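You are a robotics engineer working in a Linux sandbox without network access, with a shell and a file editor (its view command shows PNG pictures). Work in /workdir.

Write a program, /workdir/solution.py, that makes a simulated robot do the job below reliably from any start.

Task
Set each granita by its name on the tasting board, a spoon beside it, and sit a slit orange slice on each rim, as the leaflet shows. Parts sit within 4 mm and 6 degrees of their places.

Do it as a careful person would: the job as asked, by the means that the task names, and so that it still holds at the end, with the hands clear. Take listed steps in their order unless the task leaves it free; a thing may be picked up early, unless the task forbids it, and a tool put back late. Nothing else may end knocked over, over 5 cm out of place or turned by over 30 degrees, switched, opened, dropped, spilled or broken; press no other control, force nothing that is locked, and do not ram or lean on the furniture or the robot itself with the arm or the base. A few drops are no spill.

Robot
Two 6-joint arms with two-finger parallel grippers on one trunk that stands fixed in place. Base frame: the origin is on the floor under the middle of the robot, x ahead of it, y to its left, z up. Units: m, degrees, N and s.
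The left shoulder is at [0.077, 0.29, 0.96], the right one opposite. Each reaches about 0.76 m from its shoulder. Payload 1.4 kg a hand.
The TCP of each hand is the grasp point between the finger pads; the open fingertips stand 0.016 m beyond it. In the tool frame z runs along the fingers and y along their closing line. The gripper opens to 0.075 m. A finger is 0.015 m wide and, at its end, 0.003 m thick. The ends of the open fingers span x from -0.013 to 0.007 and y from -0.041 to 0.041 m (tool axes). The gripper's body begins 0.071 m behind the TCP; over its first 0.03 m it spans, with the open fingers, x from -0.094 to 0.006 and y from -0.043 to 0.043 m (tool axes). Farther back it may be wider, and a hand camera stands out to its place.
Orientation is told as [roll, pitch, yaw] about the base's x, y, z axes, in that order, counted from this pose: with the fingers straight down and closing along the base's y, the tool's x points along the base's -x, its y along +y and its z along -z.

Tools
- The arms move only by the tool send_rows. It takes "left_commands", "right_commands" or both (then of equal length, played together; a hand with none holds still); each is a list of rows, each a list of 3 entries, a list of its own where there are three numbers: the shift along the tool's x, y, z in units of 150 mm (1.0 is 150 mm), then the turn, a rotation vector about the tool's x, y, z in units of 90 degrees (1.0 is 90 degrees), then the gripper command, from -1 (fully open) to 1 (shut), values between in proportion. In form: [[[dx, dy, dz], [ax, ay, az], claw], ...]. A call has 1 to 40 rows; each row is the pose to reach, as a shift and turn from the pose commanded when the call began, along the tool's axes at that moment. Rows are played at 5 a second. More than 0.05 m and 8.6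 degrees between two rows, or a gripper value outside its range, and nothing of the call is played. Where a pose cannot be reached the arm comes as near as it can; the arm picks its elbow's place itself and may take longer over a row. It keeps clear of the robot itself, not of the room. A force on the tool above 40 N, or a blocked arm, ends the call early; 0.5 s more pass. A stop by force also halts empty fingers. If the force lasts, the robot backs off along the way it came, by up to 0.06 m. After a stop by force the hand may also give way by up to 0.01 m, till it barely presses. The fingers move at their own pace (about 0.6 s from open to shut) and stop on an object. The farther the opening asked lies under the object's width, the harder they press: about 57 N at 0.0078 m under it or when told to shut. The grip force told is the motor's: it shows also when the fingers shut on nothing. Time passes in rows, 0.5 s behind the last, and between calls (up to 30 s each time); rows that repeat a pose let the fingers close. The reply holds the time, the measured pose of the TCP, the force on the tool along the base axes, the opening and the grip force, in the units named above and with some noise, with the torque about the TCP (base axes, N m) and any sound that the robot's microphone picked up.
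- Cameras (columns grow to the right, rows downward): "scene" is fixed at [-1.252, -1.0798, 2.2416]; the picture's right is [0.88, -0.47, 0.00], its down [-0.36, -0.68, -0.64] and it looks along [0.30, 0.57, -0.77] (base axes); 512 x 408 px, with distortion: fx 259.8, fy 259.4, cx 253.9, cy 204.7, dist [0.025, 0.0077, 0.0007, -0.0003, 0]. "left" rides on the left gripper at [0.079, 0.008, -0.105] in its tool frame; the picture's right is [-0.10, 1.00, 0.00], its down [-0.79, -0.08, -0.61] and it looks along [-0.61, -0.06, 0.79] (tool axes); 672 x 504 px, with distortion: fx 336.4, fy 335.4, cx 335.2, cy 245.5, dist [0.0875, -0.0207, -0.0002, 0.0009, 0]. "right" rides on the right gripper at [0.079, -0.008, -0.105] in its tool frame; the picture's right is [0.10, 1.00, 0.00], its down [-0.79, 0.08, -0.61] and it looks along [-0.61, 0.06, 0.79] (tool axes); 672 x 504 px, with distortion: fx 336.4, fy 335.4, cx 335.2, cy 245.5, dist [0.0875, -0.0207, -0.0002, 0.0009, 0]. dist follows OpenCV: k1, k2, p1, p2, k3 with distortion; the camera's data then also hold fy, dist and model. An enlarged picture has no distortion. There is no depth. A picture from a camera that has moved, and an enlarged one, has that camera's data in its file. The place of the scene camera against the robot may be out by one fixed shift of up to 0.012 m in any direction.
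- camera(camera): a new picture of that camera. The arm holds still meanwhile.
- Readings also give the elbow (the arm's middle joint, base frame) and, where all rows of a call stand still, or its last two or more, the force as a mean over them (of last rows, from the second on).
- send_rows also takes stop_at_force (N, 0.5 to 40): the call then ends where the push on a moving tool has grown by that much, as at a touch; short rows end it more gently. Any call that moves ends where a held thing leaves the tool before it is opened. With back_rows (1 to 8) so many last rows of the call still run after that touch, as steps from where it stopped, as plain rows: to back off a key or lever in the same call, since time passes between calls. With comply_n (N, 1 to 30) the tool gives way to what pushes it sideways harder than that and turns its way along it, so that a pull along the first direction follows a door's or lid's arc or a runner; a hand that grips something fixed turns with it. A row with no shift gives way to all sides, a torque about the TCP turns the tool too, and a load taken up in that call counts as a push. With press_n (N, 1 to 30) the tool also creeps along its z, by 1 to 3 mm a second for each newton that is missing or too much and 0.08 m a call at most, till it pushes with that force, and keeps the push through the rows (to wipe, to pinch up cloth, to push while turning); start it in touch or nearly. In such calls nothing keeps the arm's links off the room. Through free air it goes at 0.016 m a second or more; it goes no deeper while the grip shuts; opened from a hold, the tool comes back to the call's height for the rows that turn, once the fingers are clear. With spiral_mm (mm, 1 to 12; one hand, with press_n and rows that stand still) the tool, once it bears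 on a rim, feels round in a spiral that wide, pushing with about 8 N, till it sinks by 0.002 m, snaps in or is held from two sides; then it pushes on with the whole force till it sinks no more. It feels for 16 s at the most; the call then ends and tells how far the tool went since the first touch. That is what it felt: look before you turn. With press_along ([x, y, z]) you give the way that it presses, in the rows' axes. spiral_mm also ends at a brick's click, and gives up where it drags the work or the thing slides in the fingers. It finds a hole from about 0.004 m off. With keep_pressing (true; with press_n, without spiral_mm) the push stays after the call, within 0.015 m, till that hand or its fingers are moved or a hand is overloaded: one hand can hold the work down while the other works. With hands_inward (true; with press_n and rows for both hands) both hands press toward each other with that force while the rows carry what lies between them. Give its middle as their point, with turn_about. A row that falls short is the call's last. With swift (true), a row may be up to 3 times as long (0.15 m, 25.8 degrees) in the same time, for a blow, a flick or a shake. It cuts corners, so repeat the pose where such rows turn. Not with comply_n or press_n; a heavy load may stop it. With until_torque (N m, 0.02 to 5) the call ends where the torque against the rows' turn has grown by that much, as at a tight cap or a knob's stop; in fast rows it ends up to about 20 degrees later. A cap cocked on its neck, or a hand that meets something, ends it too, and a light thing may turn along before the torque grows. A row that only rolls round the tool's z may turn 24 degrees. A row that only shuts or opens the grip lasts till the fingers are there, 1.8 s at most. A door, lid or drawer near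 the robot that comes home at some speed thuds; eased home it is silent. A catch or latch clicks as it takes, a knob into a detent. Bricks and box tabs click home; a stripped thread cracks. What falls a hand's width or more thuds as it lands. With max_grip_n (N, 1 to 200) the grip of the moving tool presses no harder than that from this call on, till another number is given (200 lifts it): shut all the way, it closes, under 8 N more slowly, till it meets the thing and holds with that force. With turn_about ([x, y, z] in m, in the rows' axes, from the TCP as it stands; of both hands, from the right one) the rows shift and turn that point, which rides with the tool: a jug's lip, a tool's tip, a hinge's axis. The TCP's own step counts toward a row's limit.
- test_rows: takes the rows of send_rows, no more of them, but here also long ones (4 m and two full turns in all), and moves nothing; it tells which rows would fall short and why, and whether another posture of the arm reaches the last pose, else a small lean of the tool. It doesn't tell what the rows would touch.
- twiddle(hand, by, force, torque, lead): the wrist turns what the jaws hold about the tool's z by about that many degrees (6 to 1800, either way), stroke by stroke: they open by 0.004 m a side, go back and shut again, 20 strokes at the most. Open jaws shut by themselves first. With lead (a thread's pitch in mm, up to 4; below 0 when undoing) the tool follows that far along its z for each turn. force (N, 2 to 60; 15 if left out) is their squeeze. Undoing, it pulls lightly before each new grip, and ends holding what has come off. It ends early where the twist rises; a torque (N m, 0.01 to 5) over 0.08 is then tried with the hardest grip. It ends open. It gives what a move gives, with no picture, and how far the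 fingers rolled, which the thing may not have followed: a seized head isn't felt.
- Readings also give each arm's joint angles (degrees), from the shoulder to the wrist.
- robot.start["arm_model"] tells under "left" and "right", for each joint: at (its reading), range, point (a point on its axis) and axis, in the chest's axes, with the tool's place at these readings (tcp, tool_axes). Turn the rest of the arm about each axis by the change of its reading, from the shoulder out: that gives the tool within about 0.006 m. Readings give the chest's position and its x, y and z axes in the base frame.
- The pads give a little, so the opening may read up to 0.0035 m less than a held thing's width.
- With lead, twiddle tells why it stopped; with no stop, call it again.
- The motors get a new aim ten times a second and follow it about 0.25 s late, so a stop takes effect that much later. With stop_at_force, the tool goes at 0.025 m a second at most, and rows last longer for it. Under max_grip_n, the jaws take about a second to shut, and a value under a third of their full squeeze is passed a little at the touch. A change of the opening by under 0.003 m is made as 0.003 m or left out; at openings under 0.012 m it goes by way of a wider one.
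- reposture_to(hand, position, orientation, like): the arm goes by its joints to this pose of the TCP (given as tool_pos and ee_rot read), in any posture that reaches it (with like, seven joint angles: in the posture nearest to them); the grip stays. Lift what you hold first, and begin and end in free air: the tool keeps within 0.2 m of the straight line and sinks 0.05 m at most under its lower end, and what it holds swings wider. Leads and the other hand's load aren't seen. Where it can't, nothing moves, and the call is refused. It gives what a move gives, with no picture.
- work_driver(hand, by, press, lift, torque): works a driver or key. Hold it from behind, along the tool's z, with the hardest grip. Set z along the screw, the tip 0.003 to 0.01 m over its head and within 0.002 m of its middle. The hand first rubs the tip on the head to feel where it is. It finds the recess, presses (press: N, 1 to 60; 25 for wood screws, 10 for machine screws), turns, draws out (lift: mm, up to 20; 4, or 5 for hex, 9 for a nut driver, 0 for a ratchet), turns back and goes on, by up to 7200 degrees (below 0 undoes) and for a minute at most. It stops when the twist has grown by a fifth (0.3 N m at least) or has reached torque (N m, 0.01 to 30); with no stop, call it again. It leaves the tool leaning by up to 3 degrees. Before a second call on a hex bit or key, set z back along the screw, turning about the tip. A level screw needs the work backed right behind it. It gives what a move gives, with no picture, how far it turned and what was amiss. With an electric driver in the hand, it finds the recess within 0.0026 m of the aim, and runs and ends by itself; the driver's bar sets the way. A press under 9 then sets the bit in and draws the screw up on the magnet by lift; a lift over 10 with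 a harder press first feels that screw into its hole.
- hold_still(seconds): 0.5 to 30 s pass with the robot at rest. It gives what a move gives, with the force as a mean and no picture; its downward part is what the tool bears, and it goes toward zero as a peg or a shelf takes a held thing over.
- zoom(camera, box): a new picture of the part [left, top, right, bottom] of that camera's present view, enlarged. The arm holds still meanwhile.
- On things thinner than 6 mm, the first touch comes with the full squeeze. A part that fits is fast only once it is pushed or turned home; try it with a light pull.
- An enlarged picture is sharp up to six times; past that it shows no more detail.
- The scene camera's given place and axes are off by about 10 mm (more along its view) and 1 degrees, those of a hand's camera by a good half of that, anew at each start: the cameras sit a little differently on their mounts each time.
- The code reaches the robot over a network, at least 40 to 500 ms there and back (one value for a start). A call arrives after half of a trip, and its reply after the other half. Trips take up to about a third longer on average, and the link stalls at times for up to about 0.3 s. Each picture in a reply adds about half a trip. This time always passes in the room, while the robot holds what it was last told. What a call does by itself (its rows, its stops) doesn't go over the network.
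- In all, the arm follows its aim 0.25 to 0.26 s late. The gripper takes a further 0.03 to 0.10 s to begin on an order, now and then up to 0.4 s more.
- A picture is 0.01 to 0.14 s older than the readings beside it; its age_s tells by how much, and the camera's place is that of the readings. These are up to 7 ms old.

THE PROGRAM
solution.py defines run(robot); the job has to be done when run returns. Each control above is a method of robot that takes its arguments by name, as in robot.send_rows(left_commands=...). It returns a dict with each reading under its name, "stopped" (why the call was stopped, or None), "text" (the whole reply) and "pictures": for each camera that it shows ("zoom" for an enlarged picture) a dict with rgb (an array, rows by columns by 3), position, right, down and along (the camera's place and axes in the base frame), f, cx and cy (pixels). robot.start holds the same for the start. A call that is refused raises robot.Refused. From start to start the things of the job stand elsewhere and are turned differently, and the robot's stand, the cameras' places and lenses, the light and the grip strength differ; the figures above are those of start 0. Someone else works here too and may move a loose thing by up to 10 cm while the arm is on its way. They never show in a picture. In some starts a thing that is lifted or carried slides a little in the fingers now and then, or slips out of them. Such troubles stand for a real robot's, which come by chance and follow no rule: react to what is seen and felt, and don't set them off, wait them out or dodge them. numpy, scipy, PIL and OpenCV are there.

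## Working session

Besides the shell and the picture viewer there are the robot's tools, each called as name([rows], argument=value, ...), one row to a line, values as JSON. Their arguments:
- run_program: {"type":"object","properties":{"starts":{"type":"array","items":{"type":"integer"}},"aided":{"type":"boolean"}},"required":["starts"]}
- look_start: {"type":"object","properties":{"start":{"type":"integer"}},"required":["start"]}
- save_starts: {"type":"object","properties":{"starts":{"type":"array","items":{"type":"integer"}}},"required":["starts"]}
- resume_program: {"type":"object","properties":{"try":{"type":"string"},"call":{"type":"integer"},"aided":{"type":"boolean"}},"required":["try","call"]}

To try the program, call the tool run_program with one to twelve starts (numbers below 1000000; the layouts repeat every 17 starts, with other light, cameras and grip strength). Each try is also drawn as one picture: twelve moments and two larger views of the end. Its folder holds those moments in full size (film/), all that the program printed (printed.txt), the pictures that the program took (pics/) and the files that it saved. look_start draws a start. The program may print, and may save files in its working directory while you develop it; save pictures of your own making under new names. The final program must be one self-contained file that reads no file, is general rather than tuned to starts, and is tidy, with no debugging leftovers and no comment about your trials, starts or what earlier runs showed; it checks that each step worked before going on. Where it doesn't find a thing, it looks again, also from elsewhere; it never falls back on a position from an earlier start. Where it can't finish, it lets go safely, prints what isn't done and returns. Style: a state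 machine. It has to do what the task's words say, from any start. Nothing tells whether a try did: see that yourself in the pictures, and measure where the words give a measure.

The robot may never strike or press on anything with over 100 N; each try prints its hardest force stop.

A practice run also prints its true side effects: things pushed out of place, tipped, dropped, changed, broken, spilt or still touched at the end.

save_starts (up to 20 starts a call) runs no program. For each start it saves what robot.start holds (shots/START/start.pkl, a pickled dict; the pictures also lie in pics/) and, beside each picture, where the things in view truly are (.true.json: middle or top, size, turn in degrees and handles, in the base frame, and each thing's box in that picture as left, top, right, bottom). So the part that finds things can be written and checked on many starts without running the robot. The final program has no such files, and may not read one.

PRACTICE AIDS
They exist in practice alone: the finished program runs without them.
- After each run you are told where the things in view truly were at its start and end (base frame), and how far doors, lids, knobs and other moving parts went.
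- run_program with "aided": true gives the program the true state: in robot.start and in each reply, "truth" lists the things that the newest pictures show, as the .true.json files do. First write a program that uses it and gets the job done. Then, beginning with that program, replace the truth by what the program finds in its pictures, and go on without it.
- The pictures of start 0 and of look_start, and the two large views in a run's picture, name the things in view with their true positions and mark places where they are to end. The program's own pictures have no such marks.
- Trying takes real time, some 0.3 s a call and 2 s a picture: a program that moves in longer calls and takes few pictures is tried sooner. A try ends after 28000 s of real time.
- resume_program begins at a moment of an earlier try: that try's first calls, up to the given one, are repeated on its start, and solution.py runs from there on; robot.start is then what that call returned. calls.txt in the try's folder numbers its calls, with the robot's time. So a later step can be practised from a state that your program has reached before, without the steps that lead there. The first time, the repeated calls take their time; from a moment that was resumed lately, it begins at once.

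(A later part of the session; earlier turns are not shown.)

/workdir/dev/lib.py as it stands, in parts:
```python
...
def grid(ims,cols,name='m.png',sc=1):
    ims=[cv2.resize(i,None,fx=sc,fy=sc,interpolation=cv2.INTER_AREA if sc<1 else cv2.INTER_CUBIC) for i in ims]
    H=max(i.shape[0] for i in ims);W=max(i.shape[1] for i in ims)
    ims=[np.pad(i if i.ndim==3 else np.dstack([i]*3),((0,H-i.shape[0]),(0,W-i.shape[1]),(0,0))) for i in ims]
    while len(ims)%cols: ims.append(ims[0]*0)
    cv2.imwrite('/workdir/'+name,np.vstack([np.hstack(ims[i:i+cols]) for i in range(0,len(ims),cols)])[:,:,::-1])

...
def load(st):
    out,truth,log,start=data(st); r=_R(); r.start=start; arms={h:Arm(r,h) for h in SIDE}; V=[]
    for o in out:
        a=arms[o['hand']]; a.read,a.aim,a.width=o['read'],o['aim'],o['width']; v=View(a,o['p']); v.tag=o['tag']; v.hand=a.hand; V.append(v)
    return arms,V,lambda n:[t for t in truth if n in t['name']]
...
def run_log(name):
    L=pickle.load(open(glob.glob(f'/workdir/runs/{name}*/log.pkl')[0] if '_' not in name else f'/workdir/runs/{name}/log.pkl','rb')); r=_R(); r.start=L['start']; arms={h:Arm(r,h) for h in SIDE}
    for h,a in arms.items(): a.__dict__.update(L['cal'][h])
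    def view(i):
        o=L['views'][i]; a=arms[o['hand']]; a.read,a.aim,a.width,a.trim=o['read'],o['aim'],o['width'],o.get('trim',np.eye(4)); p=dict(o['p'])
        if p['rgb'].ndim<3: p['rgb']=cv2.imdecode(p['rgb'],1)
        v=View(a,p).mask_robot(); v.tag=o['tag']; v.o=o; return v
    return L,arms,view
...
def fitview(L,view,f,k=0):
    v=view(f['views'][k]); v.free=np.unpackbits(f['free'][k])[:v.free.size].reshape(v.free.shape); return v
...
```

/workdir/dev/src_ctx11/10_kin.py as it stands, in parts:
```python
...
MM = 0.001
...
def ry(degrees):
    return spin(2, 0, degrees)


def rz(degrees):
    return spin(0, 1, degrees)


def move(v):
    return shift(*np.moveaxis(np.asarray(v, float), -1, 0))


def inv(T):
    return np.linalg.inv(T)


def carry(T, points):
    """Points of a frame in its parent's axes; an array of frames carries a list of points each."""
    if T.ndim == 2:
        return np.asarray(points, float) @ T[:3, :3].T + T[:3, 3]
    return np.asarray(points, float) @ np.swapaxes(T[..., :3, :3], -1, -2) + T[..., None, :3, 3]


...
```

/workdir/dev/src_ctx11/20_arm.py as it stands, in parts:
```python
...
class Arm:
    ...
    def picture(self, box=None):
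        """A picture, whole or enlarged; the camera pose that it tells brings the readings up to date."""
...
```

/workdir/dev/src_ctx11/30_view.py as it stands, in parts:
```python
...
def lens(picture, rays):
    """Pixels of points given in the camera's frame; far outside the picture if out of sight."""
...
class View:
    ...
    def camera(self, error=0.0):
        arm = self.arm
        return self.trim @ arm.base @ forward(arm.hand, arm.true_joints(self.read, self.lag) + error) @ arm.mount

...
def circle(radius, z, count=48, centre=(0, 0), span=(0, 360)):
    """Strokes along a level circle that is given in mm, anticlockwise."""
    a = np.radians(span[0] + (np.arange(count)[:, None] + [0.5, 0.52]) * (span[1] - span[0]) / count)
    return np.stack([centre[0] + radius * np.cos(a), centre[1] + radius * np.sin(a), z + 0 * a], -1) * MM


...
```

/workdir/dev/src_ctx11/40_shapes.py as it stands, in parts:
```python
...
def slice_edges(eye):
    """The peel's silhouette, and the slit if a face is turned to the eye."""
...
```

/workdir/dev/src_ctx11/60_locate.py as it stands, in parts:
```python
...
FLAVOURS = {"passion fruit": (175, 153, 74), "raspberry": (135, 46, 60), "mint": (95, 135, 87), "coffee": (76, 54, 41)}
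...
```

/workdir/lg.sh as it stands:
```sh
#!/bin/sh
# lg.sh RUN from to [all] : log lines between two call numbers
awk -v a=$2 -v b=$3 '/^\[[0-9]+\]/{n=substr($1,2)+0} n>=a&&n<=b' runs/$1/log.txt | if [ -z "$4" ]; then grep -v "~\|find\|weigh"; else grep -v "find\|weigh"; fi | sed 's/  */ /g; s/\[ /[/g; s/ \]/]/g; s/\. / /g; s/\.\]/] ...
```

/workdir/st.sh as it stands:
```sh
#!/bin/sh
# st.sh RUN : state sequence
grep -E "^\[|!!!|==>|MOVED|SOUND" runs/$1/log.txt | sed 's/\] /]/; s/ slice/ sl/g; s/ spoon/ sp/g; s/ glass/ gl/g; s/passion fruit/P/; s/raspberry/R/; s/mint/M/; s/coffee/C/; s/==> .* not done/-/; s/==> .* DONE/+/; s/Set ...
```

```bash
cd /workdir; for s in 103 104 108 110 112 130; do echo "== $s"; ./st.sh 032_start$s | cut -c1-900; done; cat > dev/t13.py <<'E'
exec(open('/workdir/dev/lib.py').read())
np.set_printoptions(precision=1,suppress=True)
for d in sorted(glob.glob(f'runs/{sys.argv[1]}_start*')):
    L=pickle.load(open(d+'/log.pkl','rb')); T=list(L['views'][-1]['truth'].values()); b=[t for t in T if 'tasting board' in t['name']][0]
    G=np.array([[t['centre'] for t in T if f+' granita' in t['name']][0] for f in FLAVOURS]); best=None
    for dy in np.arange(-.5,.51,.1):
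        I=inv(move(b['centre'][:2]+[.768])@rz(b['yaw']+dy)); e=carry(I,G)[:,:2]/MM-[(-198+116*k,18) for k in range(4)]
        if best is None or np.sum(e**2)<best[0]: best=np.sum(e**2),I,e
    I=best[1]; o=[d[5:],'gl',np.linalg.norm(best[2],axis=1)]
    for n,p in (('tasting spoon',(-142,0,0)),('slit',(-234.6,18,79))):
        P=carry(I,np.array([t['centre'] for t in T if n in t['name']]))/MM
        o+=[n[-5:],np.array([np.linalg.norm(P-p-[116*k,0,0],axis=1).min() for k in range(4)])]
    print(*o)
E
python3 dev/t13.py 032
```

```text
== 103
[0]survey [56]take_stock [101]pick M sp Rt !!! ('right arm was stopped in row 11 (right hand): held thing left tool [119]take_stock sp [182]pick R sp Rt + [228]pick P sp L + [273]pick C sp Rt !!! ('right arm was stopped in row 9 (right hand): held thing left tool [292]take_stock sp [353]pick M sp Rt + [389]pick C sp Rt + [428]pick R gl Rt + [471]pick P gl Rt + [515]pick C gl L + [560]pick M gl Rt + [598]pick M sl Rt + [643]pick C sl Rt + [690]pick P sl Rt + [757]pick R sl Rt + [801]review sl [825]finish sl 
== 104
[0]survey [56]take_stock [108]pick M sp Rt + [149]pick C sp Rt + [181]pick R sp Rt + [222]pick P sp Rt + [272]pick P gl Rt + [321]pick gl berth L !!! ('left arm was stopped in row 11 (left hand): held thing left tool [340]take_stock gl [391]pick M gl Rt + MOVED C granita [-33. -49. 0.] !!! ('a gl is not where it was expected') [442]take_stock gl [514]pick C gl Rt + [563]pick R gl L + [613]pick R sl L - [654]push sl - [675]push sl + [700]pick M sl L - [742]push sl + [764]pick C sl Rt - [806]push sl + [837]pick P sl L - [884]push sl - [902]push sl - [919]push sl - [935]push sl - [952]push sl + [970]review sl [996]finish sl 
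== 108
[0]survey [56]take_stock [112]pick M sp Rt + [147]pick C sp Rt + [184]pick P sp L + [221]pick R sp Rt MOVED sp rest [2. 4. 0.] + [259]pick gl berth Rt - [308]pick P gl L + [349]pick M gl Rt + [389]pick C gl Rt + [434]pick R gl L !!! ('left arm was stopped in row 14 (left hand): held thing left tool [451]take_stock gl [502]pick R gl L + [546]pick C sl Rt - [598]push sl + [621]pick P sl L - [663]push sl MOVED P granita [-3. 2. 2.] MOVED P granita [ 4. -1. -2.] - [680]push sl + [702]pick R sl L - [741]push sl - [759]push sl + [781]pick M sl L - [821]push sl + [839]review sl [868]finish sl 
== 110
[0]survey [57]take_stock [114]pick R sp Rt + [148]pick M sp Rt + [184]pick C sp Rt + [217]pick P sp L !!! ('left arm was stopped in row 10 (left hand): held thing left tool [240]take_stock sp [302]pick P sp L + [360]pick P gl Rt + [410]pick M gl Rt + [456]pick C gl Rt + [500]pick R gl L + [543]pick C sl Rt - [584]push sl + [608]pick P sl L - [646]push sl - [663]push sl + [687]pick M sl L - [729]push sl + [756]pick R sl L - [796]push sl + [820]review sl [848]finish sl 
== 112
[0]survey [57]take_stock [118]pick C sp Rt + [159]pick M sp Rt - [196]pick M sp Rt + [241]pick R sp L + [288]pick P sp L + [325]pick gl berth Rt - [376]pick P gl L + [425]pick M gl Rt + [478]pick gl berth L - [523]pick C gl Rt + [570]pick R gl L + [622]pick P sl L - [662]push sl - [680]push sl - [700]push sl [700]turn sl - [720]push sl + [748]pick C sl Rt - [798]push sl - [819]push sl + [845]pick M sl L - [889]push sl + [918]pick R sl L - [955]push sl [955]turn sl - [976]push sl - [996]push sl + [1017]review sl [1044]finish sl 
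== 130
[0]survey [57]take_stock MOVED P granita [ 65. -16. 0.] !!! ('a gl is not where it was expected') [108]take_stock sp [174]pick R sp Rt + [220]pick C sp Rt + [253]pick M sp Rt + [289]pick sp berth Rt - [322]pick sp berth Rt - [378]pick P sp L + [420]pick gl berth Rt - [477]pick gl berth L - [532]pick R gl L + [581]pick P gl L + [622]pick C gl Rt + [666]pick M gl Rt + [711]pick C sl Rt - [755]push sl + [780]pick R sl L - [824]push sl + [847]pick P sl L - [889]push sl + [914]pick M sl L - [957]push sl + [978]review sl [1006]finish sl 
032_start101 gl [0.3 0.9 0.5 1.3] spoon [2.2 0.4 0.3 1. ] slit [0.3 1.4 0.2 0.6]
032_start102 gl [1.3 1.2 1.4 0.8] spoon [1.3 0.1 1.5 1.4] slit [3.1 1.8 3.1 1.4]
032_start103 gl [0.4 1.  1.4 1.8] spoon [0.8 2.3 3.1 1.9] slit [1.  0.9 1.8 2.2]
032_start104 gl [1.1 0.7 1.8 1.2] spoon [3.  2.5 1.3 0.3] slit [1.1 1.2 0.9 0.6]
032_start107 gl [0.9 0.6 1.6 0.9] spoon [2.5 1.8 0.4 0.4] slit [1.1 1.1 0.1 2. ]
032_start108 gl [1.2 1.  1.6 1.5] spoon [1.8 1.2 1.4 1. ] slit [1.7 3.3 1.  1.4]
032_start110 gl [1.2 1.2 0.9 1.7] spoon [1.5 0.4 1.  2.2] slit [0.7 1.1 1.1 2. ]
032_start112 gl [1.5 0.6 1.2 1.5] spoon [0.3 2.7 2.5 0.1] slit [1.3 2.4 0.5 3. ]
032_start115 gl [0.8 2.1 0.6 0.8] spoon [2.3 0.4 2.8 2.8] slit [1.7 2.3 2.  1.2]
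032_start117 gl [1.7 1.4 1.7 0.9] spoon [2.  2.1 1.3 0.2] slit [3.1 3.4 3.1 0.4]
032_start122 gl [1.3 1.5 2.1 2.1] spoon [1.8 1.  0.2 0.3] slit [0.8 2.6 1.9 3.2]
032_start130 gl [1.5 0.6 1.2 0.8] spoon [2.9 1.1 1.1 2.2] slit [2.1 1.4 2.1 1.6]
```

View /workdir/runs/032_start130/film.png

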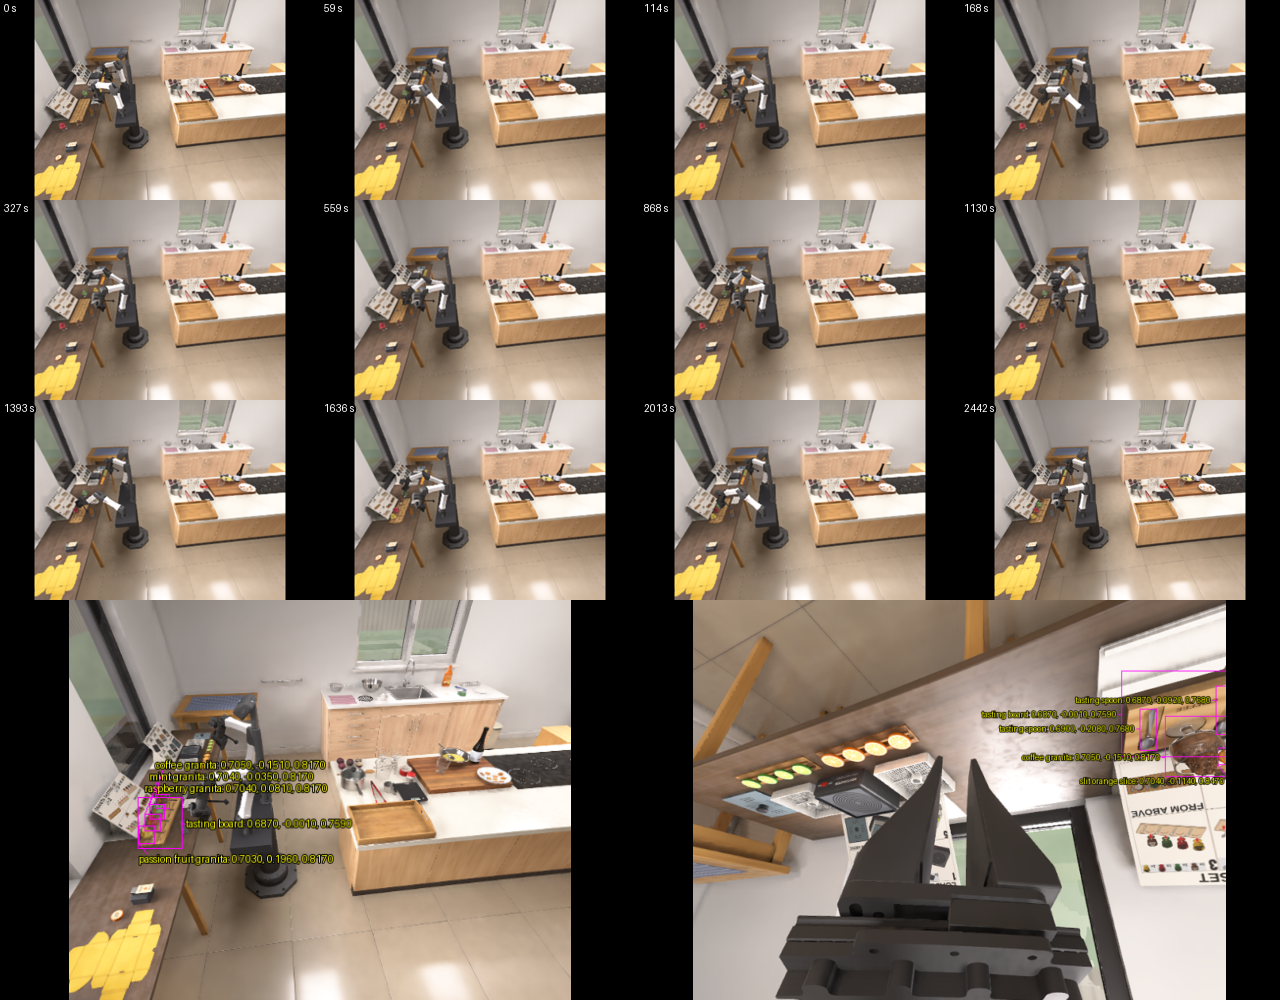

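```bash
cd /workdir; for s in 104 108 112 130; do echo "== $s"; awk '/\] review/{f=1} f' runs/032_start$s/log.txt | grep " slice \[" | sed 's/  */ /g; s/\[ /[/g' | cut -c1-170; done; echo; ./lg.sh 032_start104 875 970 | grep "inspect\|==>"; cat dev/t11.py
```

```text
== 104
 review slice [249, 251] m0.81 s1.00 [-0.4 0.5 0. -0. 1.6 0.1] [-235. 18. 79.5] yaw1.6 tilt90.0 roll0.1 | true [-235.7 17.1 79. ] y2 t90
 review slice [253, 255] m0.81 s0.92 [-0.6 0.7 -0.1 -0. 1.6 0.1] [-119.2 18.1 79.7] yaw1.6 tilt90.0 roll0.1 | true [-119.7 18.1 79. ] y2 t90
 review slice [257, 259] m0.70 s1.00 [-0.4 0.7 0.3 -0. 1. 2.3] [-3. 17.7 79.7] yaw1.0 tilt90.0 roll2.3 | true [-2.7 17. 79. ] y-2 t90
 review slice [261, 263] m0.70 s1.00 [-0.1 0.8 -0.2 -0. -0.5 2.9] [113.3 18.2 79.8] yaw-0.5 tilt90.0 roll2.9 | true [113.3 19. 79. ] y-9 t89
== 108
 review slice [214, 216] m0.73 s1.00 [-0.4 -0.2 0.9 -0. 1.4 4. ] [-235. 17.1 78.8] yaw1.4 tilt89.9 roll4.0 | true [-235.7 17.1 79. ] y4 t90
 review slice [218, 220] m0.77 s0.96 [-0.4 0.6 2.8 -0. 3. 0.1] [-119. 15.2 79.6] yaw3.0 tilt90.0 roll0.1 | true [-119.8 15.1 79. ] y7 t90
 review slice [222, 224] m0.69 s1.00 [-0.3 0.7 -1.1 -0. -0.1 -0. ] [-2.9 19.1 79.7] yaw-0.1 tilt90.0 roll-0.0 | true [-2.7 19. 79. ] y-8 t89
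 review slice [226, 228] m0.66 s1.00 [-0.2 1.1 0.9 -0. -0.5 2.8] [113.2 17.1 80.1] yaw-0.5 tilt90.0 roll2.8 | true [112.3 17. 79. ] y-1 t90
== 112
 review slice [228, 230] m0.80 s0.99 [-0.5 0.8 1.7 -0. -0.1 -0. ] [-235.1 16.3 79.8] yaw-0.1 tilt90.0 roll-0.0 | true [-235. 18. 79.] y2 t90
 review slice [232, 234] m0.79 s1.00 [-0.5 0.1 -1.2 -0. 0.2 0. ] [-119.1 19.2 79.1] yaw0.2 tilt90.0 roll0.0 | true [-119. 21. 79.] y-1 t90
 review slice [236, 238] m0.69 s1.00 [-0.3 0.3 0.1 -0. -0.8 1.9] [-2.9 17.9 79.3] yaw-0.8 tilt90.0 roll1.9 | true [-2. 18. 79.] y-10 t89
 review slice [240, 242] m0.69 s1.00 [0.6 2.2 -0.9 -0. -1.4 -0.1] [114. 18.9 81.2] yaw-1.4 tilt90.0 roll-0.1 | true [115. 20. 79.] y8 t90
== 130
 review slice [237, 239] m0.83 s0.91 [-0.3 1.1 -0.8 -0. -1. -0. ] [-234.9 18.8 80.1] yaw-1.0 tilt90.0 roll-0.0 | true [-233. 18. 79.] y0 t90
 review slice [241, 243] m0.84 s0.91 [-0.4 1.7 2.4 -0. 0.8 0.1] [-119. 15.6 80.7] yaw0.8 tilt90.0 roll0.1 | true [-119. 16. 79.] y4 t90
 review slice [245, 247] m0.73 s0.92 [0. 1.2 2.1 -0. 0.5 0.4] [-2.6 15.9 80.2] yaw0.5 tilt90.0 roll0.4 | true [-2. 16. 79.] y7 t90
 review slice [249, 251] m0.77 s0.89 [-0.4 1.5 1.7 -0. -0.3 -0. ] [113. 16.3 80.5] yaw-0.3 tilt90.0 roll-0.0 | true [113. 17. 79.] y5 t90

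 inspect slice [231, 232] m0.68 s1.00 [-0.2 -0.1 -0.6 -0 -1.4 2.2] [-233.7 9 78.9] yaw13.6 tilt90.0 roll2.2 | true [-232.9 8.1 79] y16 t90
 ==> the passion fruit slice not done
 inspect slice [234, 235] m0.60 s1.00 [-0.7 0.1 0.1 -0 2.9 4.6] [-235.3 17.9 79.1] yaw2.9 tilt89.9 roll4.6 | true [-234.8 16.1 79] y1 t90
 ==> the passion fruit slice not done
 inspect slice [237, 238] m0.61 s1.00 [-0.5 -0.2 -1.2 0 3.5 4.3] [-235.1 19.2 78.8] yaw3.5 tilt89.9 roll4.3 | true [-235.7 18.1 79] y2 t90
 ==> the passion fruit slice not done
 inspect slice [240, 241] m0.61 s1.00 [-0.5 -0.3 -1 -0 3.6 4.6] [-235.1 19 78.7] yaw3.6 tilt89.9 roll4.5 | true [-235.7 18.1 79] y2 t90
 ==> the passion fruit slice not done
 inspect slice [243, 244] m0.61 s1.00 [-0.4 -0.3 -0.9 -0 3.3 4.7] [-235 18.9 78.7] yaw3.3 tilt89.9 roll4.7 | true [-235.7 18.1 79] y2 t90
 ==> the passion fruit slice not done
 inspect slice [246, 247] m0.61 s1.00 [-0.5 -0.2 -0.9 -0 3.2 4.5] [-235.1 18.9 78.8] yaw3.2 tilt89.9 roll4.5 | true [-235.7 17.1 79] y2 t90
 ==> the passion fruit slice DONE
import re,glob,numpy as np,sys
np.set_printoptions(precision=1,suppress=True)
A=[]
for f in sorted(sum((glob.glob(f'runs/{r}_*/log.txt') for r in sys.argv[1:]),[])):
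    seq={};last=None;state=''
    for l in open(f):
        m=re.match(r'\[\d+\] (\w+)',l)
        if m and m[1]!='check': state=m[1]
        m=re.search(r'(inspect|review) slice \[[\d, ]+\] m(\S+) .*\] \[([^\]]*)\] yaw(\S+) tilt(\S+) roll(\S+)',l)
        if m:
            c=np.array(m[3].split(),float); y=(float(m[4])+90)%180-90; last=(round((c[0]+234.6)/116),c[1]-18,y,float(m[6]))
            if m[1]=='review' and last[0] in seq: seq[last[0]].append(('R',)+last[1:])
        if '==>' in l and 'slice' in l: seq.setdefault(last[0],[]).append((state[:3],)+last[1:])
    for k,s in seq.items():
        if s[-1][0]=='R': A.append(s[-2][1:]+s[-1][1:])
        if sum(x[0]=='pus' for x in s)>1 or abs(s[-1][2])>2.7 or abs(s[-2][2])>2.7: print(f[5:-8].replace('_start',':'),k,' '.join('%s(%.1f,%.1f,%.0f)'%x for x in s if abs(x[1])<9))
A=np.array(A); print(len(A),'mean',A.mean(0),'sd',A.std(0),'diff',(A[:,:3]-A[:,3:]).std(0))
```

```bash
cd /workdir && cat src/40_shapes.py | sed -n 1,110p
```

```text
# ---------------------------------------------------------------- shapes, in mm

TABLE = 0.75
BOARD_TOP = TABLE + 0.018
BEAM_TOP = floor_grid((-0.11, 0.18), (-0.435, 0.44), 0.867, 0.029).reshape(-1, 3)
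FINGER_FACE, FINGER_END, END_WIDTH = 6.3, 14, 10.8    # the fingers' side toward the camera, and their flat end
FINGER_BACK = [(FINGER_FACE, y, z) for y, z in ((3.06, 11.8), (5.05, 0.5), (7.44, -12.9), (15.46, -32), (24.8, -54.6))]
FINGER_EDGE = [(-8.9, -0.1, 8.9), (-14.8, -0.14, 2.75), (-26.85, 0.5, -11.1), (-49.8, 2.12, -36.1)]
FINGER_TIP = [(FINGER_FACE, 1.4, FINGER_END), (FINGER_FACE, 2.3, FINGER_END)]


def hand_pieces(width):
    """Convex pieces of the gripper, as the hand's own camera sees it."""
    tip = FINGER_TIP + FINGER_BACK[:3] + FINGER_EDGE + [(FINGER_FACE - x, 0, FINGER_END) for x in (0, END_WIDTH)]
    root = FINGER_BACK[2:] + FINGER_EDGE[2:] + [(FINGER_FACE, 0, -13), (FINGER_FACE, 30, -67), (-80, 2, -68)]
    pieces = [(np.array(part) * MM + [0, width / 2, 0]) * [1, side, 1] for part in (tip, root) for side in (1, -1)]
    return pieces + [np.array([(10, y, z) for y in (-50, 0, 50) for z in (-59, -85)]) * MM]


def open_fingers(eye):
    one = np.vstack([strokes(FINGER_BACK, 2), strokes(FINGER_EDGE, 3), strokes(FINGER_TIP, 0.3)]) + [0, OPEN / 2, 0]
    return [("hand", np.vstack([one, one * [1, -1, 1]]))]


PITCH, HOLLOW = 116, 4
RECESS, RECESS_RADIUS = (-198, 18), 29
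SLOT, SLOT_SIZE = (-142, 0), (29, 126.8)
BOARD_CORNERS = np.array([(-245, -75, 0), (245, -75, 0), (245, 75, 0), (-245, 75, 0)])


def board_sides(eye):
    """The board's upper edges, and for each whether the side below it faces the eye."""
    for a, b in zip(BOARD_CORNERS, np.roll(BOARD_CORNERS, -1, axis=0)):
        yield strokes([a, b], 9), np.cross(b - a, UP) @ (eye / MM - a) > 0


def board_outline(eye):
    return [("wood", np.vstack([edge - facing * 0.018 * UP for edge, facing in board_sides(eye)]))]


def hollow_rims():
    """Strokes round the recesses and slots, anticlockwise."""
    lines, (w, h) = [], np.array(SLOT_SIZE) / 2
    for k in range(4):
        x, y = SLOT[0] + k * PITCH, SLOT[1]
        lines.append(circle(RECESS_RADIUS, 0, 24, (RECESS[0] + k * PITCH, RECESS[1])))
        for s in (1, -1):
            lines += [strokes([(x + s * w, y - s * (h - 7), 0), (x + s * w, y + s * (h - 7), 0)], 12),
                      strokes([(x + s * 9, y + s * h, 0), (x - s * 9, y + s * h, 0)], 6)]
    return np.vstack(lines)


def board_edges(eye):
    rims = hollow_rims()
    inward = unit(np.cross(UP, rims[:, 1] - rims[:, 0]))
    walls = np.sum(inward * unit(eye - rims[:, 0]), axis=1) > 0.3
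    lines = [rims[walls], rims[walls] - HOLLOW * MM * UP, rims[~walls][::2]]
    for edge, facing in board_sides(eye):
        lines += [edge] + [edge[::2] - 0.018 * UP] * int(facing)
    return [("edge", np.vstack(lines))]


# The spoon lies on z = 0 with its bowl toward +x: place, half width and height of its edge.
SPOON = np.array([(-59.3, 0, 1.5), (-57.5, 3.8, 1.9), (-53, 5.2, 2), (-45, 4.9, 3.1), (-30, 3.8, 4.7), (-15, 2.6, 6.1),
                  (0, 1.8, 7.2), (10, 1.8, 7.3), (17, 1.9, 5.6), (21, 3.6, 4.1), (25, 8.4, 4.3), (31, 11.7, 5.3),
                  (38, 12.3, 6.7), (46, 11, 7.2), (53, 8.1, 7.2), (57.5, 4, 7.2), (58.9, 0, 7.4)])


def spoon_edges(eye):
    return [("edge", strokes(np.vstack([SPOON * [1, -1, 1], SPOON[-2::-1]]), 2.5))]


def rounded(lines, radius, eye):
    """The silhouette, to the right as the eye sees it, of a tube round some strokes."""
    return lines + radius * MM * unit(np.cross(lines[:, 1:] - lines[:, :1], eye - lines))


def unhidden(lines, eye, radius, low, high):
    """The strokes that an upright cylinder round the origin does not hide."""
    sight = lines[:, :1] / MM + unit(eye - lines[:, :1]) * np.arange(10, 120, 6)[:, None]
    inside = (np.hypot(sight[..., 0], sight[..., 1]) < radius) & (sight[..., 2] > low) & (sight[..., 2] < high)
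    return lines[~inside.any(axis=1)]


RIM_RADIUS, RIM_HEIGHT, FOOT_RADIUS = 37, 86, 28


def glass_edges(eye):
    """The lip, and the silhouettes of bowl, stem and foot."""
    towards, far = bearing(eye), np.hypot(*eye[:2]) / MM + 1
    half = np.degrees(np.arccos(min(1, (31 + 0.08 * eye[2] / MM) / far)))
    bowl, base = [], [circle(FOOT_RADIUS, 1, 48)]
    if half > 50:
        span = (towards - half, towards + half - 360 * (eye[2] < 0.036))
        bowl.append(rounded(circle(28.4, 41.9, 18, span=span), 6, eye))
        for side in (1, -1):
            bowl.append(carry(rz(towards + side * half), strokes([(34.5, 0, 44), (37.5, 0, 83)][::side], 3.5)))
            base.append(carry(rz(towards + side * 88), strokes([(7, 0, 12), (7, 0, 32)][::side], 2)))
    return [("lip", unhidden(circle(RIM_RADIUS, RIM_HEIGHT - 1, 64), eye, 21, 70, 102)),
            ("outer", np.vstack(bowl + [unhidden(np.vstack(base), eye, 35, 38, 86)]))]


def slot_pose(k):
    return shift((SLOT[0] + k * PITCH) * MM, SLOT[1] * MM, (1.4 - HOLLOW) * MM) @ rz(90)


def across_rest(along):
    return shift(along * MM, 0.001, 0.014) @ rz(90)
```

```bash
cd /workdir && ./lg.sh 032_start112 819 918 | grep "inspect slice\|==>" | tail -8; sed -n 110,148p src/40_shapes.py
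```

```text
 inspect slice [193, 194] m0.62 s1.00 [0.2 -0.3 -2.8 -0 -1.3 0.9] [113.6 20.8 78.7] yaw-1.3 tilt90.0 roll0.9 | true [115 20 79] y0 t90
 ==> the coffee slice DONE
 inspect slice [195, 196] m0.64 s0.94 [0.3 -0.6 -0.7 0 -2 1.5] [-100.2 -176.2 11.3] yaw-115.6 tilt90.0 roll0.6 | true [-101 -175 13] y-128 t90
 inspect slice [203, 204] m0.65 s1.00 [0.1 -1 -0.7 0 -1.8 2.9] [7.7 -7.4 78] yaw43.2 tilt90.0 roll2.9 | true [9 -8 79] y37 t89
 ==> the mint slice not done
 inspect slice [206, 207] m0.59 s1.00 [-0.4 -0.1 -0.3 -0 -1.7 2.9] [-3 18.3 78.9] yaw-1.7 tilt90.0 roll2.9 | true [-2 18 79] y-10 t89
 ==> the mint slice DONE
 inspect slice [208, 209] m0.65 s1.00 [-0.4 1.3 0.4 -0 0.8 -0.1] [-67.9 -189.3 13.9] yaw-113.5 tilt90.0 roll-0.8 | true [-68 -189 13] y67 t90
    return shift(along * MM, 0.001, 0.014) @ rz(90)


def recess_pose(k):
    return shift((RECESS[0] + k * PITCH) * MM, RECESS[1] * MM, -HOLLOW * MM)


# A slice's z is its normal and its slit opens toward -y.
SLICE_RADIUS, SLIT_END = 16, 3
ON_RIM = shift(-(RIM_RADIUS - 0.4) * MM, 0, (RIM_HEIGHT - SLIT_END) * MM) @ rx(90)


def on_rail(along):
    return shift(along * MM, 0, (34 - SLIT_END) * MM) @ rz(90) @ rx(90)


def slice_edges(eye):
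    """The peel's silhouette, and the slit if a face is turned to the eye."""
    lines = circle(SLICE_RADIUS - 1.2, 0, 48, span=(-72, 252))
    lines = rounded(lines if eye[2] > 0 else lines[:, ::-1], 1, eye)
    lines[..., 2] += 0.15 * MM * np.sign(lines[:, :1, 2])
    if abs(unit(eye)[2]) > 0.7:
        half = np.array([(-3.7, -15.3, 0), (-1.6, -10.5, 0), (-1.6, SLIT_END, 0)])
        slit = strokes(np.vstack([half, half[::-1] * [-1, 1, 1]]), 1.8)
        lines = np.vstack([lines, slit if eye[2] > 0 else slit[:, ::-1]])
    return [("peel", lines)]


def rail_edges(eye):
    return [("edge", np.vstack([rectangle(75, 22, 4), strokes([(-70, 0, 34), (70, 0, 34)], 6)]))]


def rest_edges(eye):
    ends = [strokes([(x, -50, 5), (x, 50, 5)], 4) for x in (-85, 85)]
    return [("edge", np.vstack(ends + [strokes([(-80, y, 14), (80, y, 14)], 6) for y in (-51, -41, 28, 51)]))]


EDGES = {"spoon": spoon_edges, "glass": glass_edges, "slice": slice_edges, "rail": rail_edges, "rest": rest_edges,
         "board": board_edges}
```

```bash
cd /workdir && cat > dev/t14.py <<'E'
exec(open('/workdir/dev/lib.py').read())
L,arms,view=run_log('032_start112'); ims=[]
for i in (206,207,195):
    f=[f for f in L['fits'] if i in f['views'] and f['kind']=='slice'][0]; v=fitview(L,view,f,f['views'].index(i))
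    g=[g for g in L['fits'] if i in g['views'] and g['kind']=='glass']
    if g: v.trim=g[0]['guess']@inv(g[0]['pose'])@v.trim
    T=inv(v.camera())@f['pose']; c=lens(v.picture,T[:3,3]); S=4; M=np.array([[S,0,210-S*c[0]],[0,S,210-S*c[1]]])
    row=[]
    for dy,col in ((0,(0,255,0)),(-9,(0,255,255))):
        im=cv2.warpAffine(v.picture['rgb'],M,(420,420),flags=cv2.INTER_CUBIC); P=T@ry(dy)
        for p in lens(v.picture,carry(P,slice_edges(inv(P)[:3,3])[0][1][:,0])): cv2.circle(im,tuple((M@[*p,1]).round().astype(int).tolist()),2,col,-1)
        row.append(im)
    ims.append(np.vstack(row))
grid(ims,3)
E
python3 dev/t14.py
```

```text
(no output)
```

View /workdir/m.png

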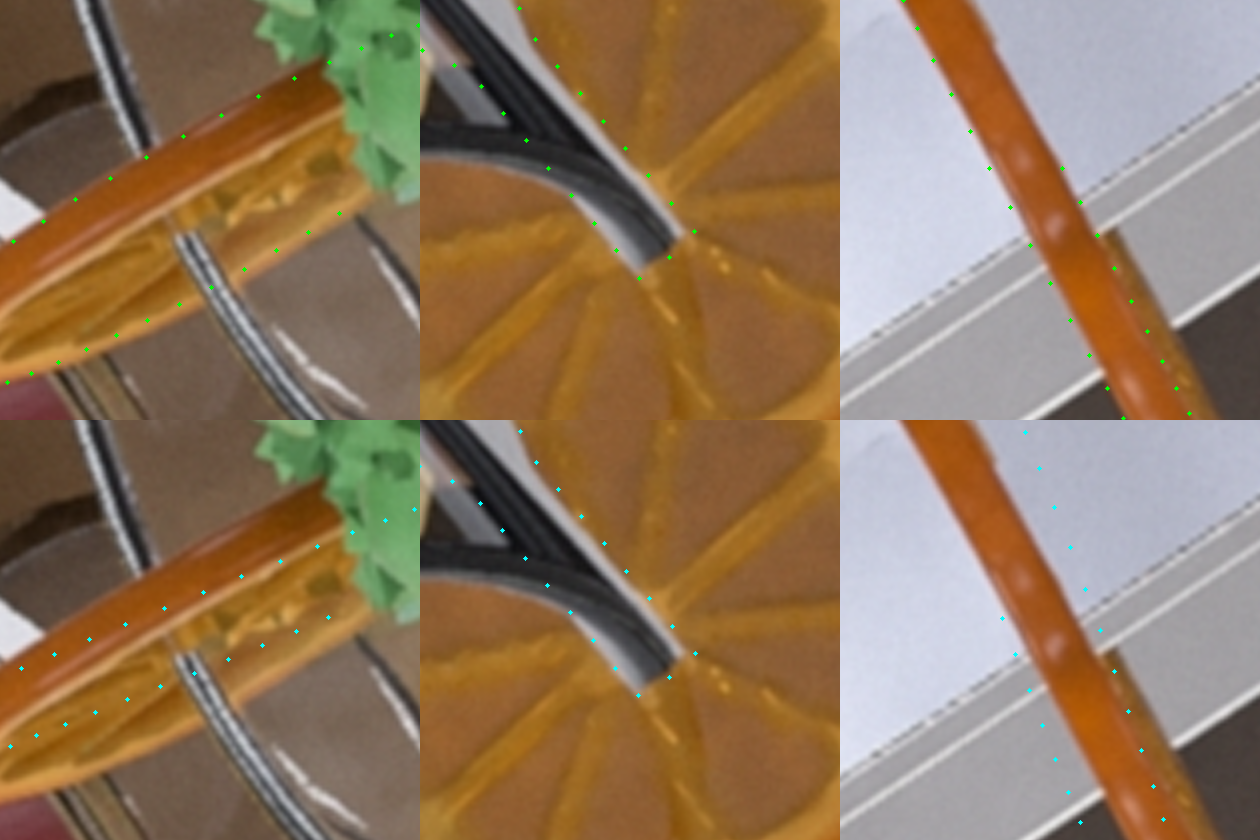

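```bash
cd /workdir && python3 dev/t11.py 031 032 | cut -c1-200; python3 dev/t13.py 031 2>&1 | cut -c1-120; cat > dev/t15.py <<'E'
import re,glob,numpy as np,sys
np.set_printoptions(precision=2,suppress=True)
for kind in('spoon','glass','slice'):
    A=[];B=[]
    for f in sorted(sum((glob.glob(f'runs/{r}_*/log.txt') for r in sys.argv[1:]),[])):
        last=None
        for l in open(f):
            m=re.search(r'(inspect|review) %s \[[\d, ]+\] m(\S+) .*\] \[([^\]]*)\] yaw.*true \[([^\]]*)\]'%kind,l)
            if m:
                last=np.r_[np.array(m[3].split(),float),np.array(m[4].split(),float)]
                if m[1]=='review': B.append(last)
            if '==>' in l and kind in l and 'DONE' in l: A.append(last)
    for n,X in(('check',A),('review',B)):
        X=np.array(X); p=np.array(dict(spoon=(-142,0,0),glass=(-198,18,49),slice=(-234.6,18,79))[kind]); k=np.round((X[:,3]-p[0])/116); N=p+np.outer(k,[116,0,0])
        d=X[:,:3]-X[:,3:]; e=X[:,3:]-N
        print(kind,n,len(X),'meas-true',d.mean(0),d.std(0),'true-nom',e.mean(0),e.std(0),np.sort(np.linalg.norm(e,axis=1))[-5:])
E
python3 dev/t15.py 031 032
```

```text
031:113 1 pus(-1.9,-3.3,2) R(-3.1,-2.1,-0)
031:90 2 pus(2.8,0.4,6) tur(-7.3,7.6,3) pus(-0.7,2.8,1) R(-1.4,1.8,1)
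031:90 1 pus(2.9,-0.8,2) pus(2.1,-0.9,4) R(1.3,-0.6,-0)
031:91 0 pus(-0.8,3.8,4) pus(-0.1,1.9,4) R(-0.7,1.9,4)
031:91 1 pus(-2.2,0.5,7) pus(1.7,1.3,5) R(1.2,2.5,0)
031:94 0 pus(-3.3,0.7,4) pus(2.2,2.2,5) pus(0.1,-0.5,4) R(-0.2,1.3,0)
031:97 0 pus(-2.3,3.3,4) pus(3.3,-0.1,4) pus(1.3,0.5,4) R(1.3,0.9,3)
032:103 2 put(-0.6,1.0,-2) R(-1.5,2.9,0)
032:103 3 put(-1.0,0.7,-2) R(-2.3,3.2,0)
032:104 1 pus(1.1,-1.0,6) pus(1.3,1.2,4) R(0.1,1.6,0)
032:104 0 pus(-0.1,2.9,5) pus(1.2,3.5,4) pus(1.0,3.6,4) pus(0.9,3.3,5) pus(0.9,3.2,4) R(0.0,1.6,0)
032:107 3 pus(0.0,3.9,4) pus(2.1,0.1,2) R(0.9,0.6,0)
032:107 0 pus(-2.8,0.6,4) pus(1.5,1.5,4) R(0.9,2.9,0)
032:108 0 pus(-1.2,2.9,4) pus(-0.7,0.7,4) R(-0.9,1.4,4)
032:108 1 pus(-3.1,0.8,6) pus(-2.2,2.2,4) R(-2.8,3.0,0)
032:110 0 pus(-1.6,1.9,6) pus(1.4,2.0,4) R(0.0,2.4,0)
032:112 0 pus(-2.8,0.8,5) pus(1.8,-1.3,6) pus(-0.7,-0.9,5) R(-1.7,-0.1,-0)
032:112 3 pus(-3.7,-1.3,2) pus(2.8,-1.3,1) R(0.9,-1.4,-0)
032:112 1 pus(-2.5,-2.3,6) pus(1.7,-1.2,4) R(1.2,0.2,0)
032:115 3 pus(-1.8,3.5,4) pus(0.9,0.6,4) R(-0.8,1.1,0)
032:115 0 pus(1.1,-0.2,6) pus(-0.3,2.2,6) pus(2.6,-0.7,6) pus(1.2,0.9,5) R(1.8,0.4,6)
032:115 2 pus(-1.6,4.7,4) pus(2.7,-0.3,4) R(2.0,-0.6,3)
92 mean [ 0.2  0.1  3.3 -0.6  0.6  1.1] sd [1.3 1.2 1.5 1.5 1.1 1.6] diff [0.6 0.8 1.8]
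031_start105 gl [1.  1.8 1.7 1.6] spoon [1.4 1.2 1.2 2.3] slit [3.2 3.  1.9 1.8]
031_start113 gl [1.3 1.2 0.9 1.1] spoon [0.8 2.7 0.2 2.4] slit [3.  2.6 0.2 2.4]
031_start84 gl [1.9 1.1 0.3 1.9] spoon [1. 1. 2. 1.] slit [2.3 1.2 1.1 1.6]
031_start85 gl [2.  1.6 0.3 1.1] spoon [2.  1.3 1.9 0.4] slit [0.8 1.8 2.1 1.4]
031_start90 gl [0.4 1.5 1.7 0.6] spoon [1.3 0.5 1.7 0.1] slit [1.5 3.4 1.1 3. ]
031_start91 gl [1.7 1.5 1.5 1.1] spoon [1.  1.7 0.7 1.1] slit [1.9 1.9 1.  1.7]
031_start92 gl [1.1 1.7 0.3 2.1] spoon [1.  0.2 1.6 1.8] slit [1.3 1.2 0.3 2.8]
031_start93 gl [    1.6 12050.8     1.      1. ] spoon [0.3 1.1 1.  1.6] slit [157.2 177.1 244.  318.1]
031_start94 gl [0.6 2.4 1.8 1. ] spoon [2.5 1.3 0.6 0.4] slit [1.  2.7 2.3 2.2]
031_start97 gl [1.7 1.1 1.9 1.7] spoon [2.7 1.4 1.  1.4] slit [1.5 1.3 1.1 1.9]
031_start98 gl [1.2 1.2 0.9 1.7] spoon [0.5 2.  1.6 2. ] slit [1.3 3.1 1.4 1.8]
031_start99 gl [0.7 0.9 0.3 0.6] spoon [0.8 1.  1.6 0.9] slit [2.9 0.4 2.2 0.4]
spoon check 96 meas-true [-0.27  0.09  1.12] [0.42 0.87 0.21] true-nom [0.33 0.23 0.  ] [0.96 1.43 0.  ] [3.4  3.4  3.47 3.57 4.12]
spoon review 92 meas-true [-0.51 -0.47  1.85] [0.6  0.96 0.65] true-nom [0.37 0.12 0.  ] [0.97 1.42 0.  ] [3.16 3.4  3.47 3.57 4.12]
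glass check 95 meas-true [-0.24  1.33 -0.35] [0.61 0.96 0.38] true-nom [ 0.29 -0.71  0.  ] [0.67 1.04 0.  ] [2.5  2.51 2.6  2.86 3.16]
glass review 276 meas-true [-0.31  1.42 -0.66] [0.66 0.94 0.44] true-nom [-0.12 -0.83  0.  ] [0.72 1.11 0.  ] [3.16 3.16 3.51 3.51 3.51]
slice check 92 meas-true [-0.08  0.59 -0.09] [0.73 1.13 0.28] true-nom [-0.19 -0.41  0.  ] [0.76 1.96 0.  ] [3.91 4.24 4.44 5.02 5.15]
slice review 92 meas-true [-0.07 -0.19  0.67] [0.69 1.2  0.73] true-nom [-0.2  -0.38  0.  ] [0.76 1.99 0.  ] [3.91 4.24 4.44 5.02 5.15]
```

```bash
cd /workdir && cat > dev/t16.py <<'E'
import re,glob,numpy as np,sys
np.set_printoptions(precision=2,suppress=True,linewidth=170)
K=('spoon','glass','slice');NOM=np.array([(-142,0,0),(-198,18,49),(-234.6,18,79)]);ALL=[]
for f in sorted(sum((glob.glob(f'runs/{r}_*/log.txt') for r in sys.argv[1:]),[])):
    X=[];last={}
    for l in open(f):
        m=re.search(r'(inspect|review) (spoon|glass|slice) \[\d+, [\d, ]+\] m(\S+) .*\] \[([^\]]*)\] yaw.*true \[([^\]]*)\]',l)
        if m:
            last=np.r_[np.array(m[4].split(),float),np.array(m[5].split(),float),K.index(m[2]),m[1]=='review']
            if m[1]=='review': X.append(last)
        if '==>' in l and 'DONE' in l: X.append(last)
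    X=np.array(X); s=X[:,6]<2; d=(X[:,1]-X[:,4])[s]; a=np.linalg.lstsq(np.c_[X[s,3],np.eye(4)[(X[s,6]*2+X[s,7]).astype(int)]],d,rcond=None)[0][0]
    print(int(f.split('start')[1].split('/')[0])%17,'%.2f'%np.degrees(a),end='; ')
    X[:,4]+=a*X[:,3]; ALL.append(X)
X=np.vstack(ALL);print()
for k in range(3):
  for r in (0,1):
    Y=X[(X[:,6]==k)&(X[:,7]==r)]; N=NOM[k]+np.outer(np.round((Y[:,3]-NOM[k,0])/116),[116,0,0]); d=Y[:,:3]-Y[:,3:6]; e=Y[:,3:6]-N
    print(K[k],r,len(Y),'meas-true',d.mean(0),d.std(0),'true-nom',e.mean(0),e.std(0),np.sort(np.linalg.norm(e,axis=1))[-6:], np.sort(e[:,1])[[0,1,2,-3,-2,-1]])
E
python3 dev/t16.py 031 032
```

```text
3 0.13; 11 -0.52; 16 0.52; 0 -0.31; 5 0.04; 6 0.11; 7 -0.12; 8 -0.55; 9 0.30; 12 0.08; 13 -0.26; 14 0.27; 16 0.40; 0 -0.29; 1 0.41; 2 -0.02; 5 0.09; 6 0.17; 8 -0.37; 10 0.33; 13 -0.04; 15 -0.54; 3 0.17; 11 -0.44; 
spoon 0 96 meas-true [-0.27  0.1   1.12] [0.42 0.46 0.21] true-nom [0.33 0.22 0.  ] [0.96 1.19 0.  ] [2.71 2.73 3.05 3.07 3.19 3.25] [-2.27 -1.93 -1.83  2.49  2.52  3.09]
spoon 1 92 meas-true [-0.51 -0.47  1.85] [0.6  0.66 0.65] true-nom [0.37 0.13 0.  ] [0.97 1.2  0.  ] [2.69 2.71 2.73 3.05 3.07 3.25] [-1.93 -1.93 -1.83  2.46  2.52  3.09]
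glass 0 95 meas-true [-0.24  1.33 -0.35] [0.61 0.62 0.38] true-nom [ 0.29 -0.71  0.  ] [0.67 0.67 0.  ] [1.86 1.88 1.92 1.97 1.97 2.11] [-2.09 -1.95 -1.79  0.82  1.35  1.44]
glass 1 92 meas-true [-0.3   1.48 -0.71] [0.51 0.55 0.38] true-nom [-0.12 -0.83  0.  ] [0.72 0.76 0.  ] [1.97 2.02 2.08 2.14 2.18 2.24] [-2.2  -1.95 -1.95  0.82  0.87  1.44]
slice 0 92 meas-true [-0.08  0.6  -0.09] [0.73 0.75 0.28] true-nom [-0.19 -0.42  0.  ] [0.76 1.71 0.  ] [3.16 3.23 3.36 3.37 3.42 3.48] [-3.36 -3.26 -3.25  3.01  3.02  3.07]
slice 1 92 meas-true [-0.07 -0.18  0.67] [0.69 0.88 0.73] true-nom [-0.2  -0.38  0.  ] [0.76 1.74 0.  ] [3.16 3.23 3.36 3.37 3.42 3.48] [-3.36 -3.26 -3.25  3.01  3.02  3.07]
```

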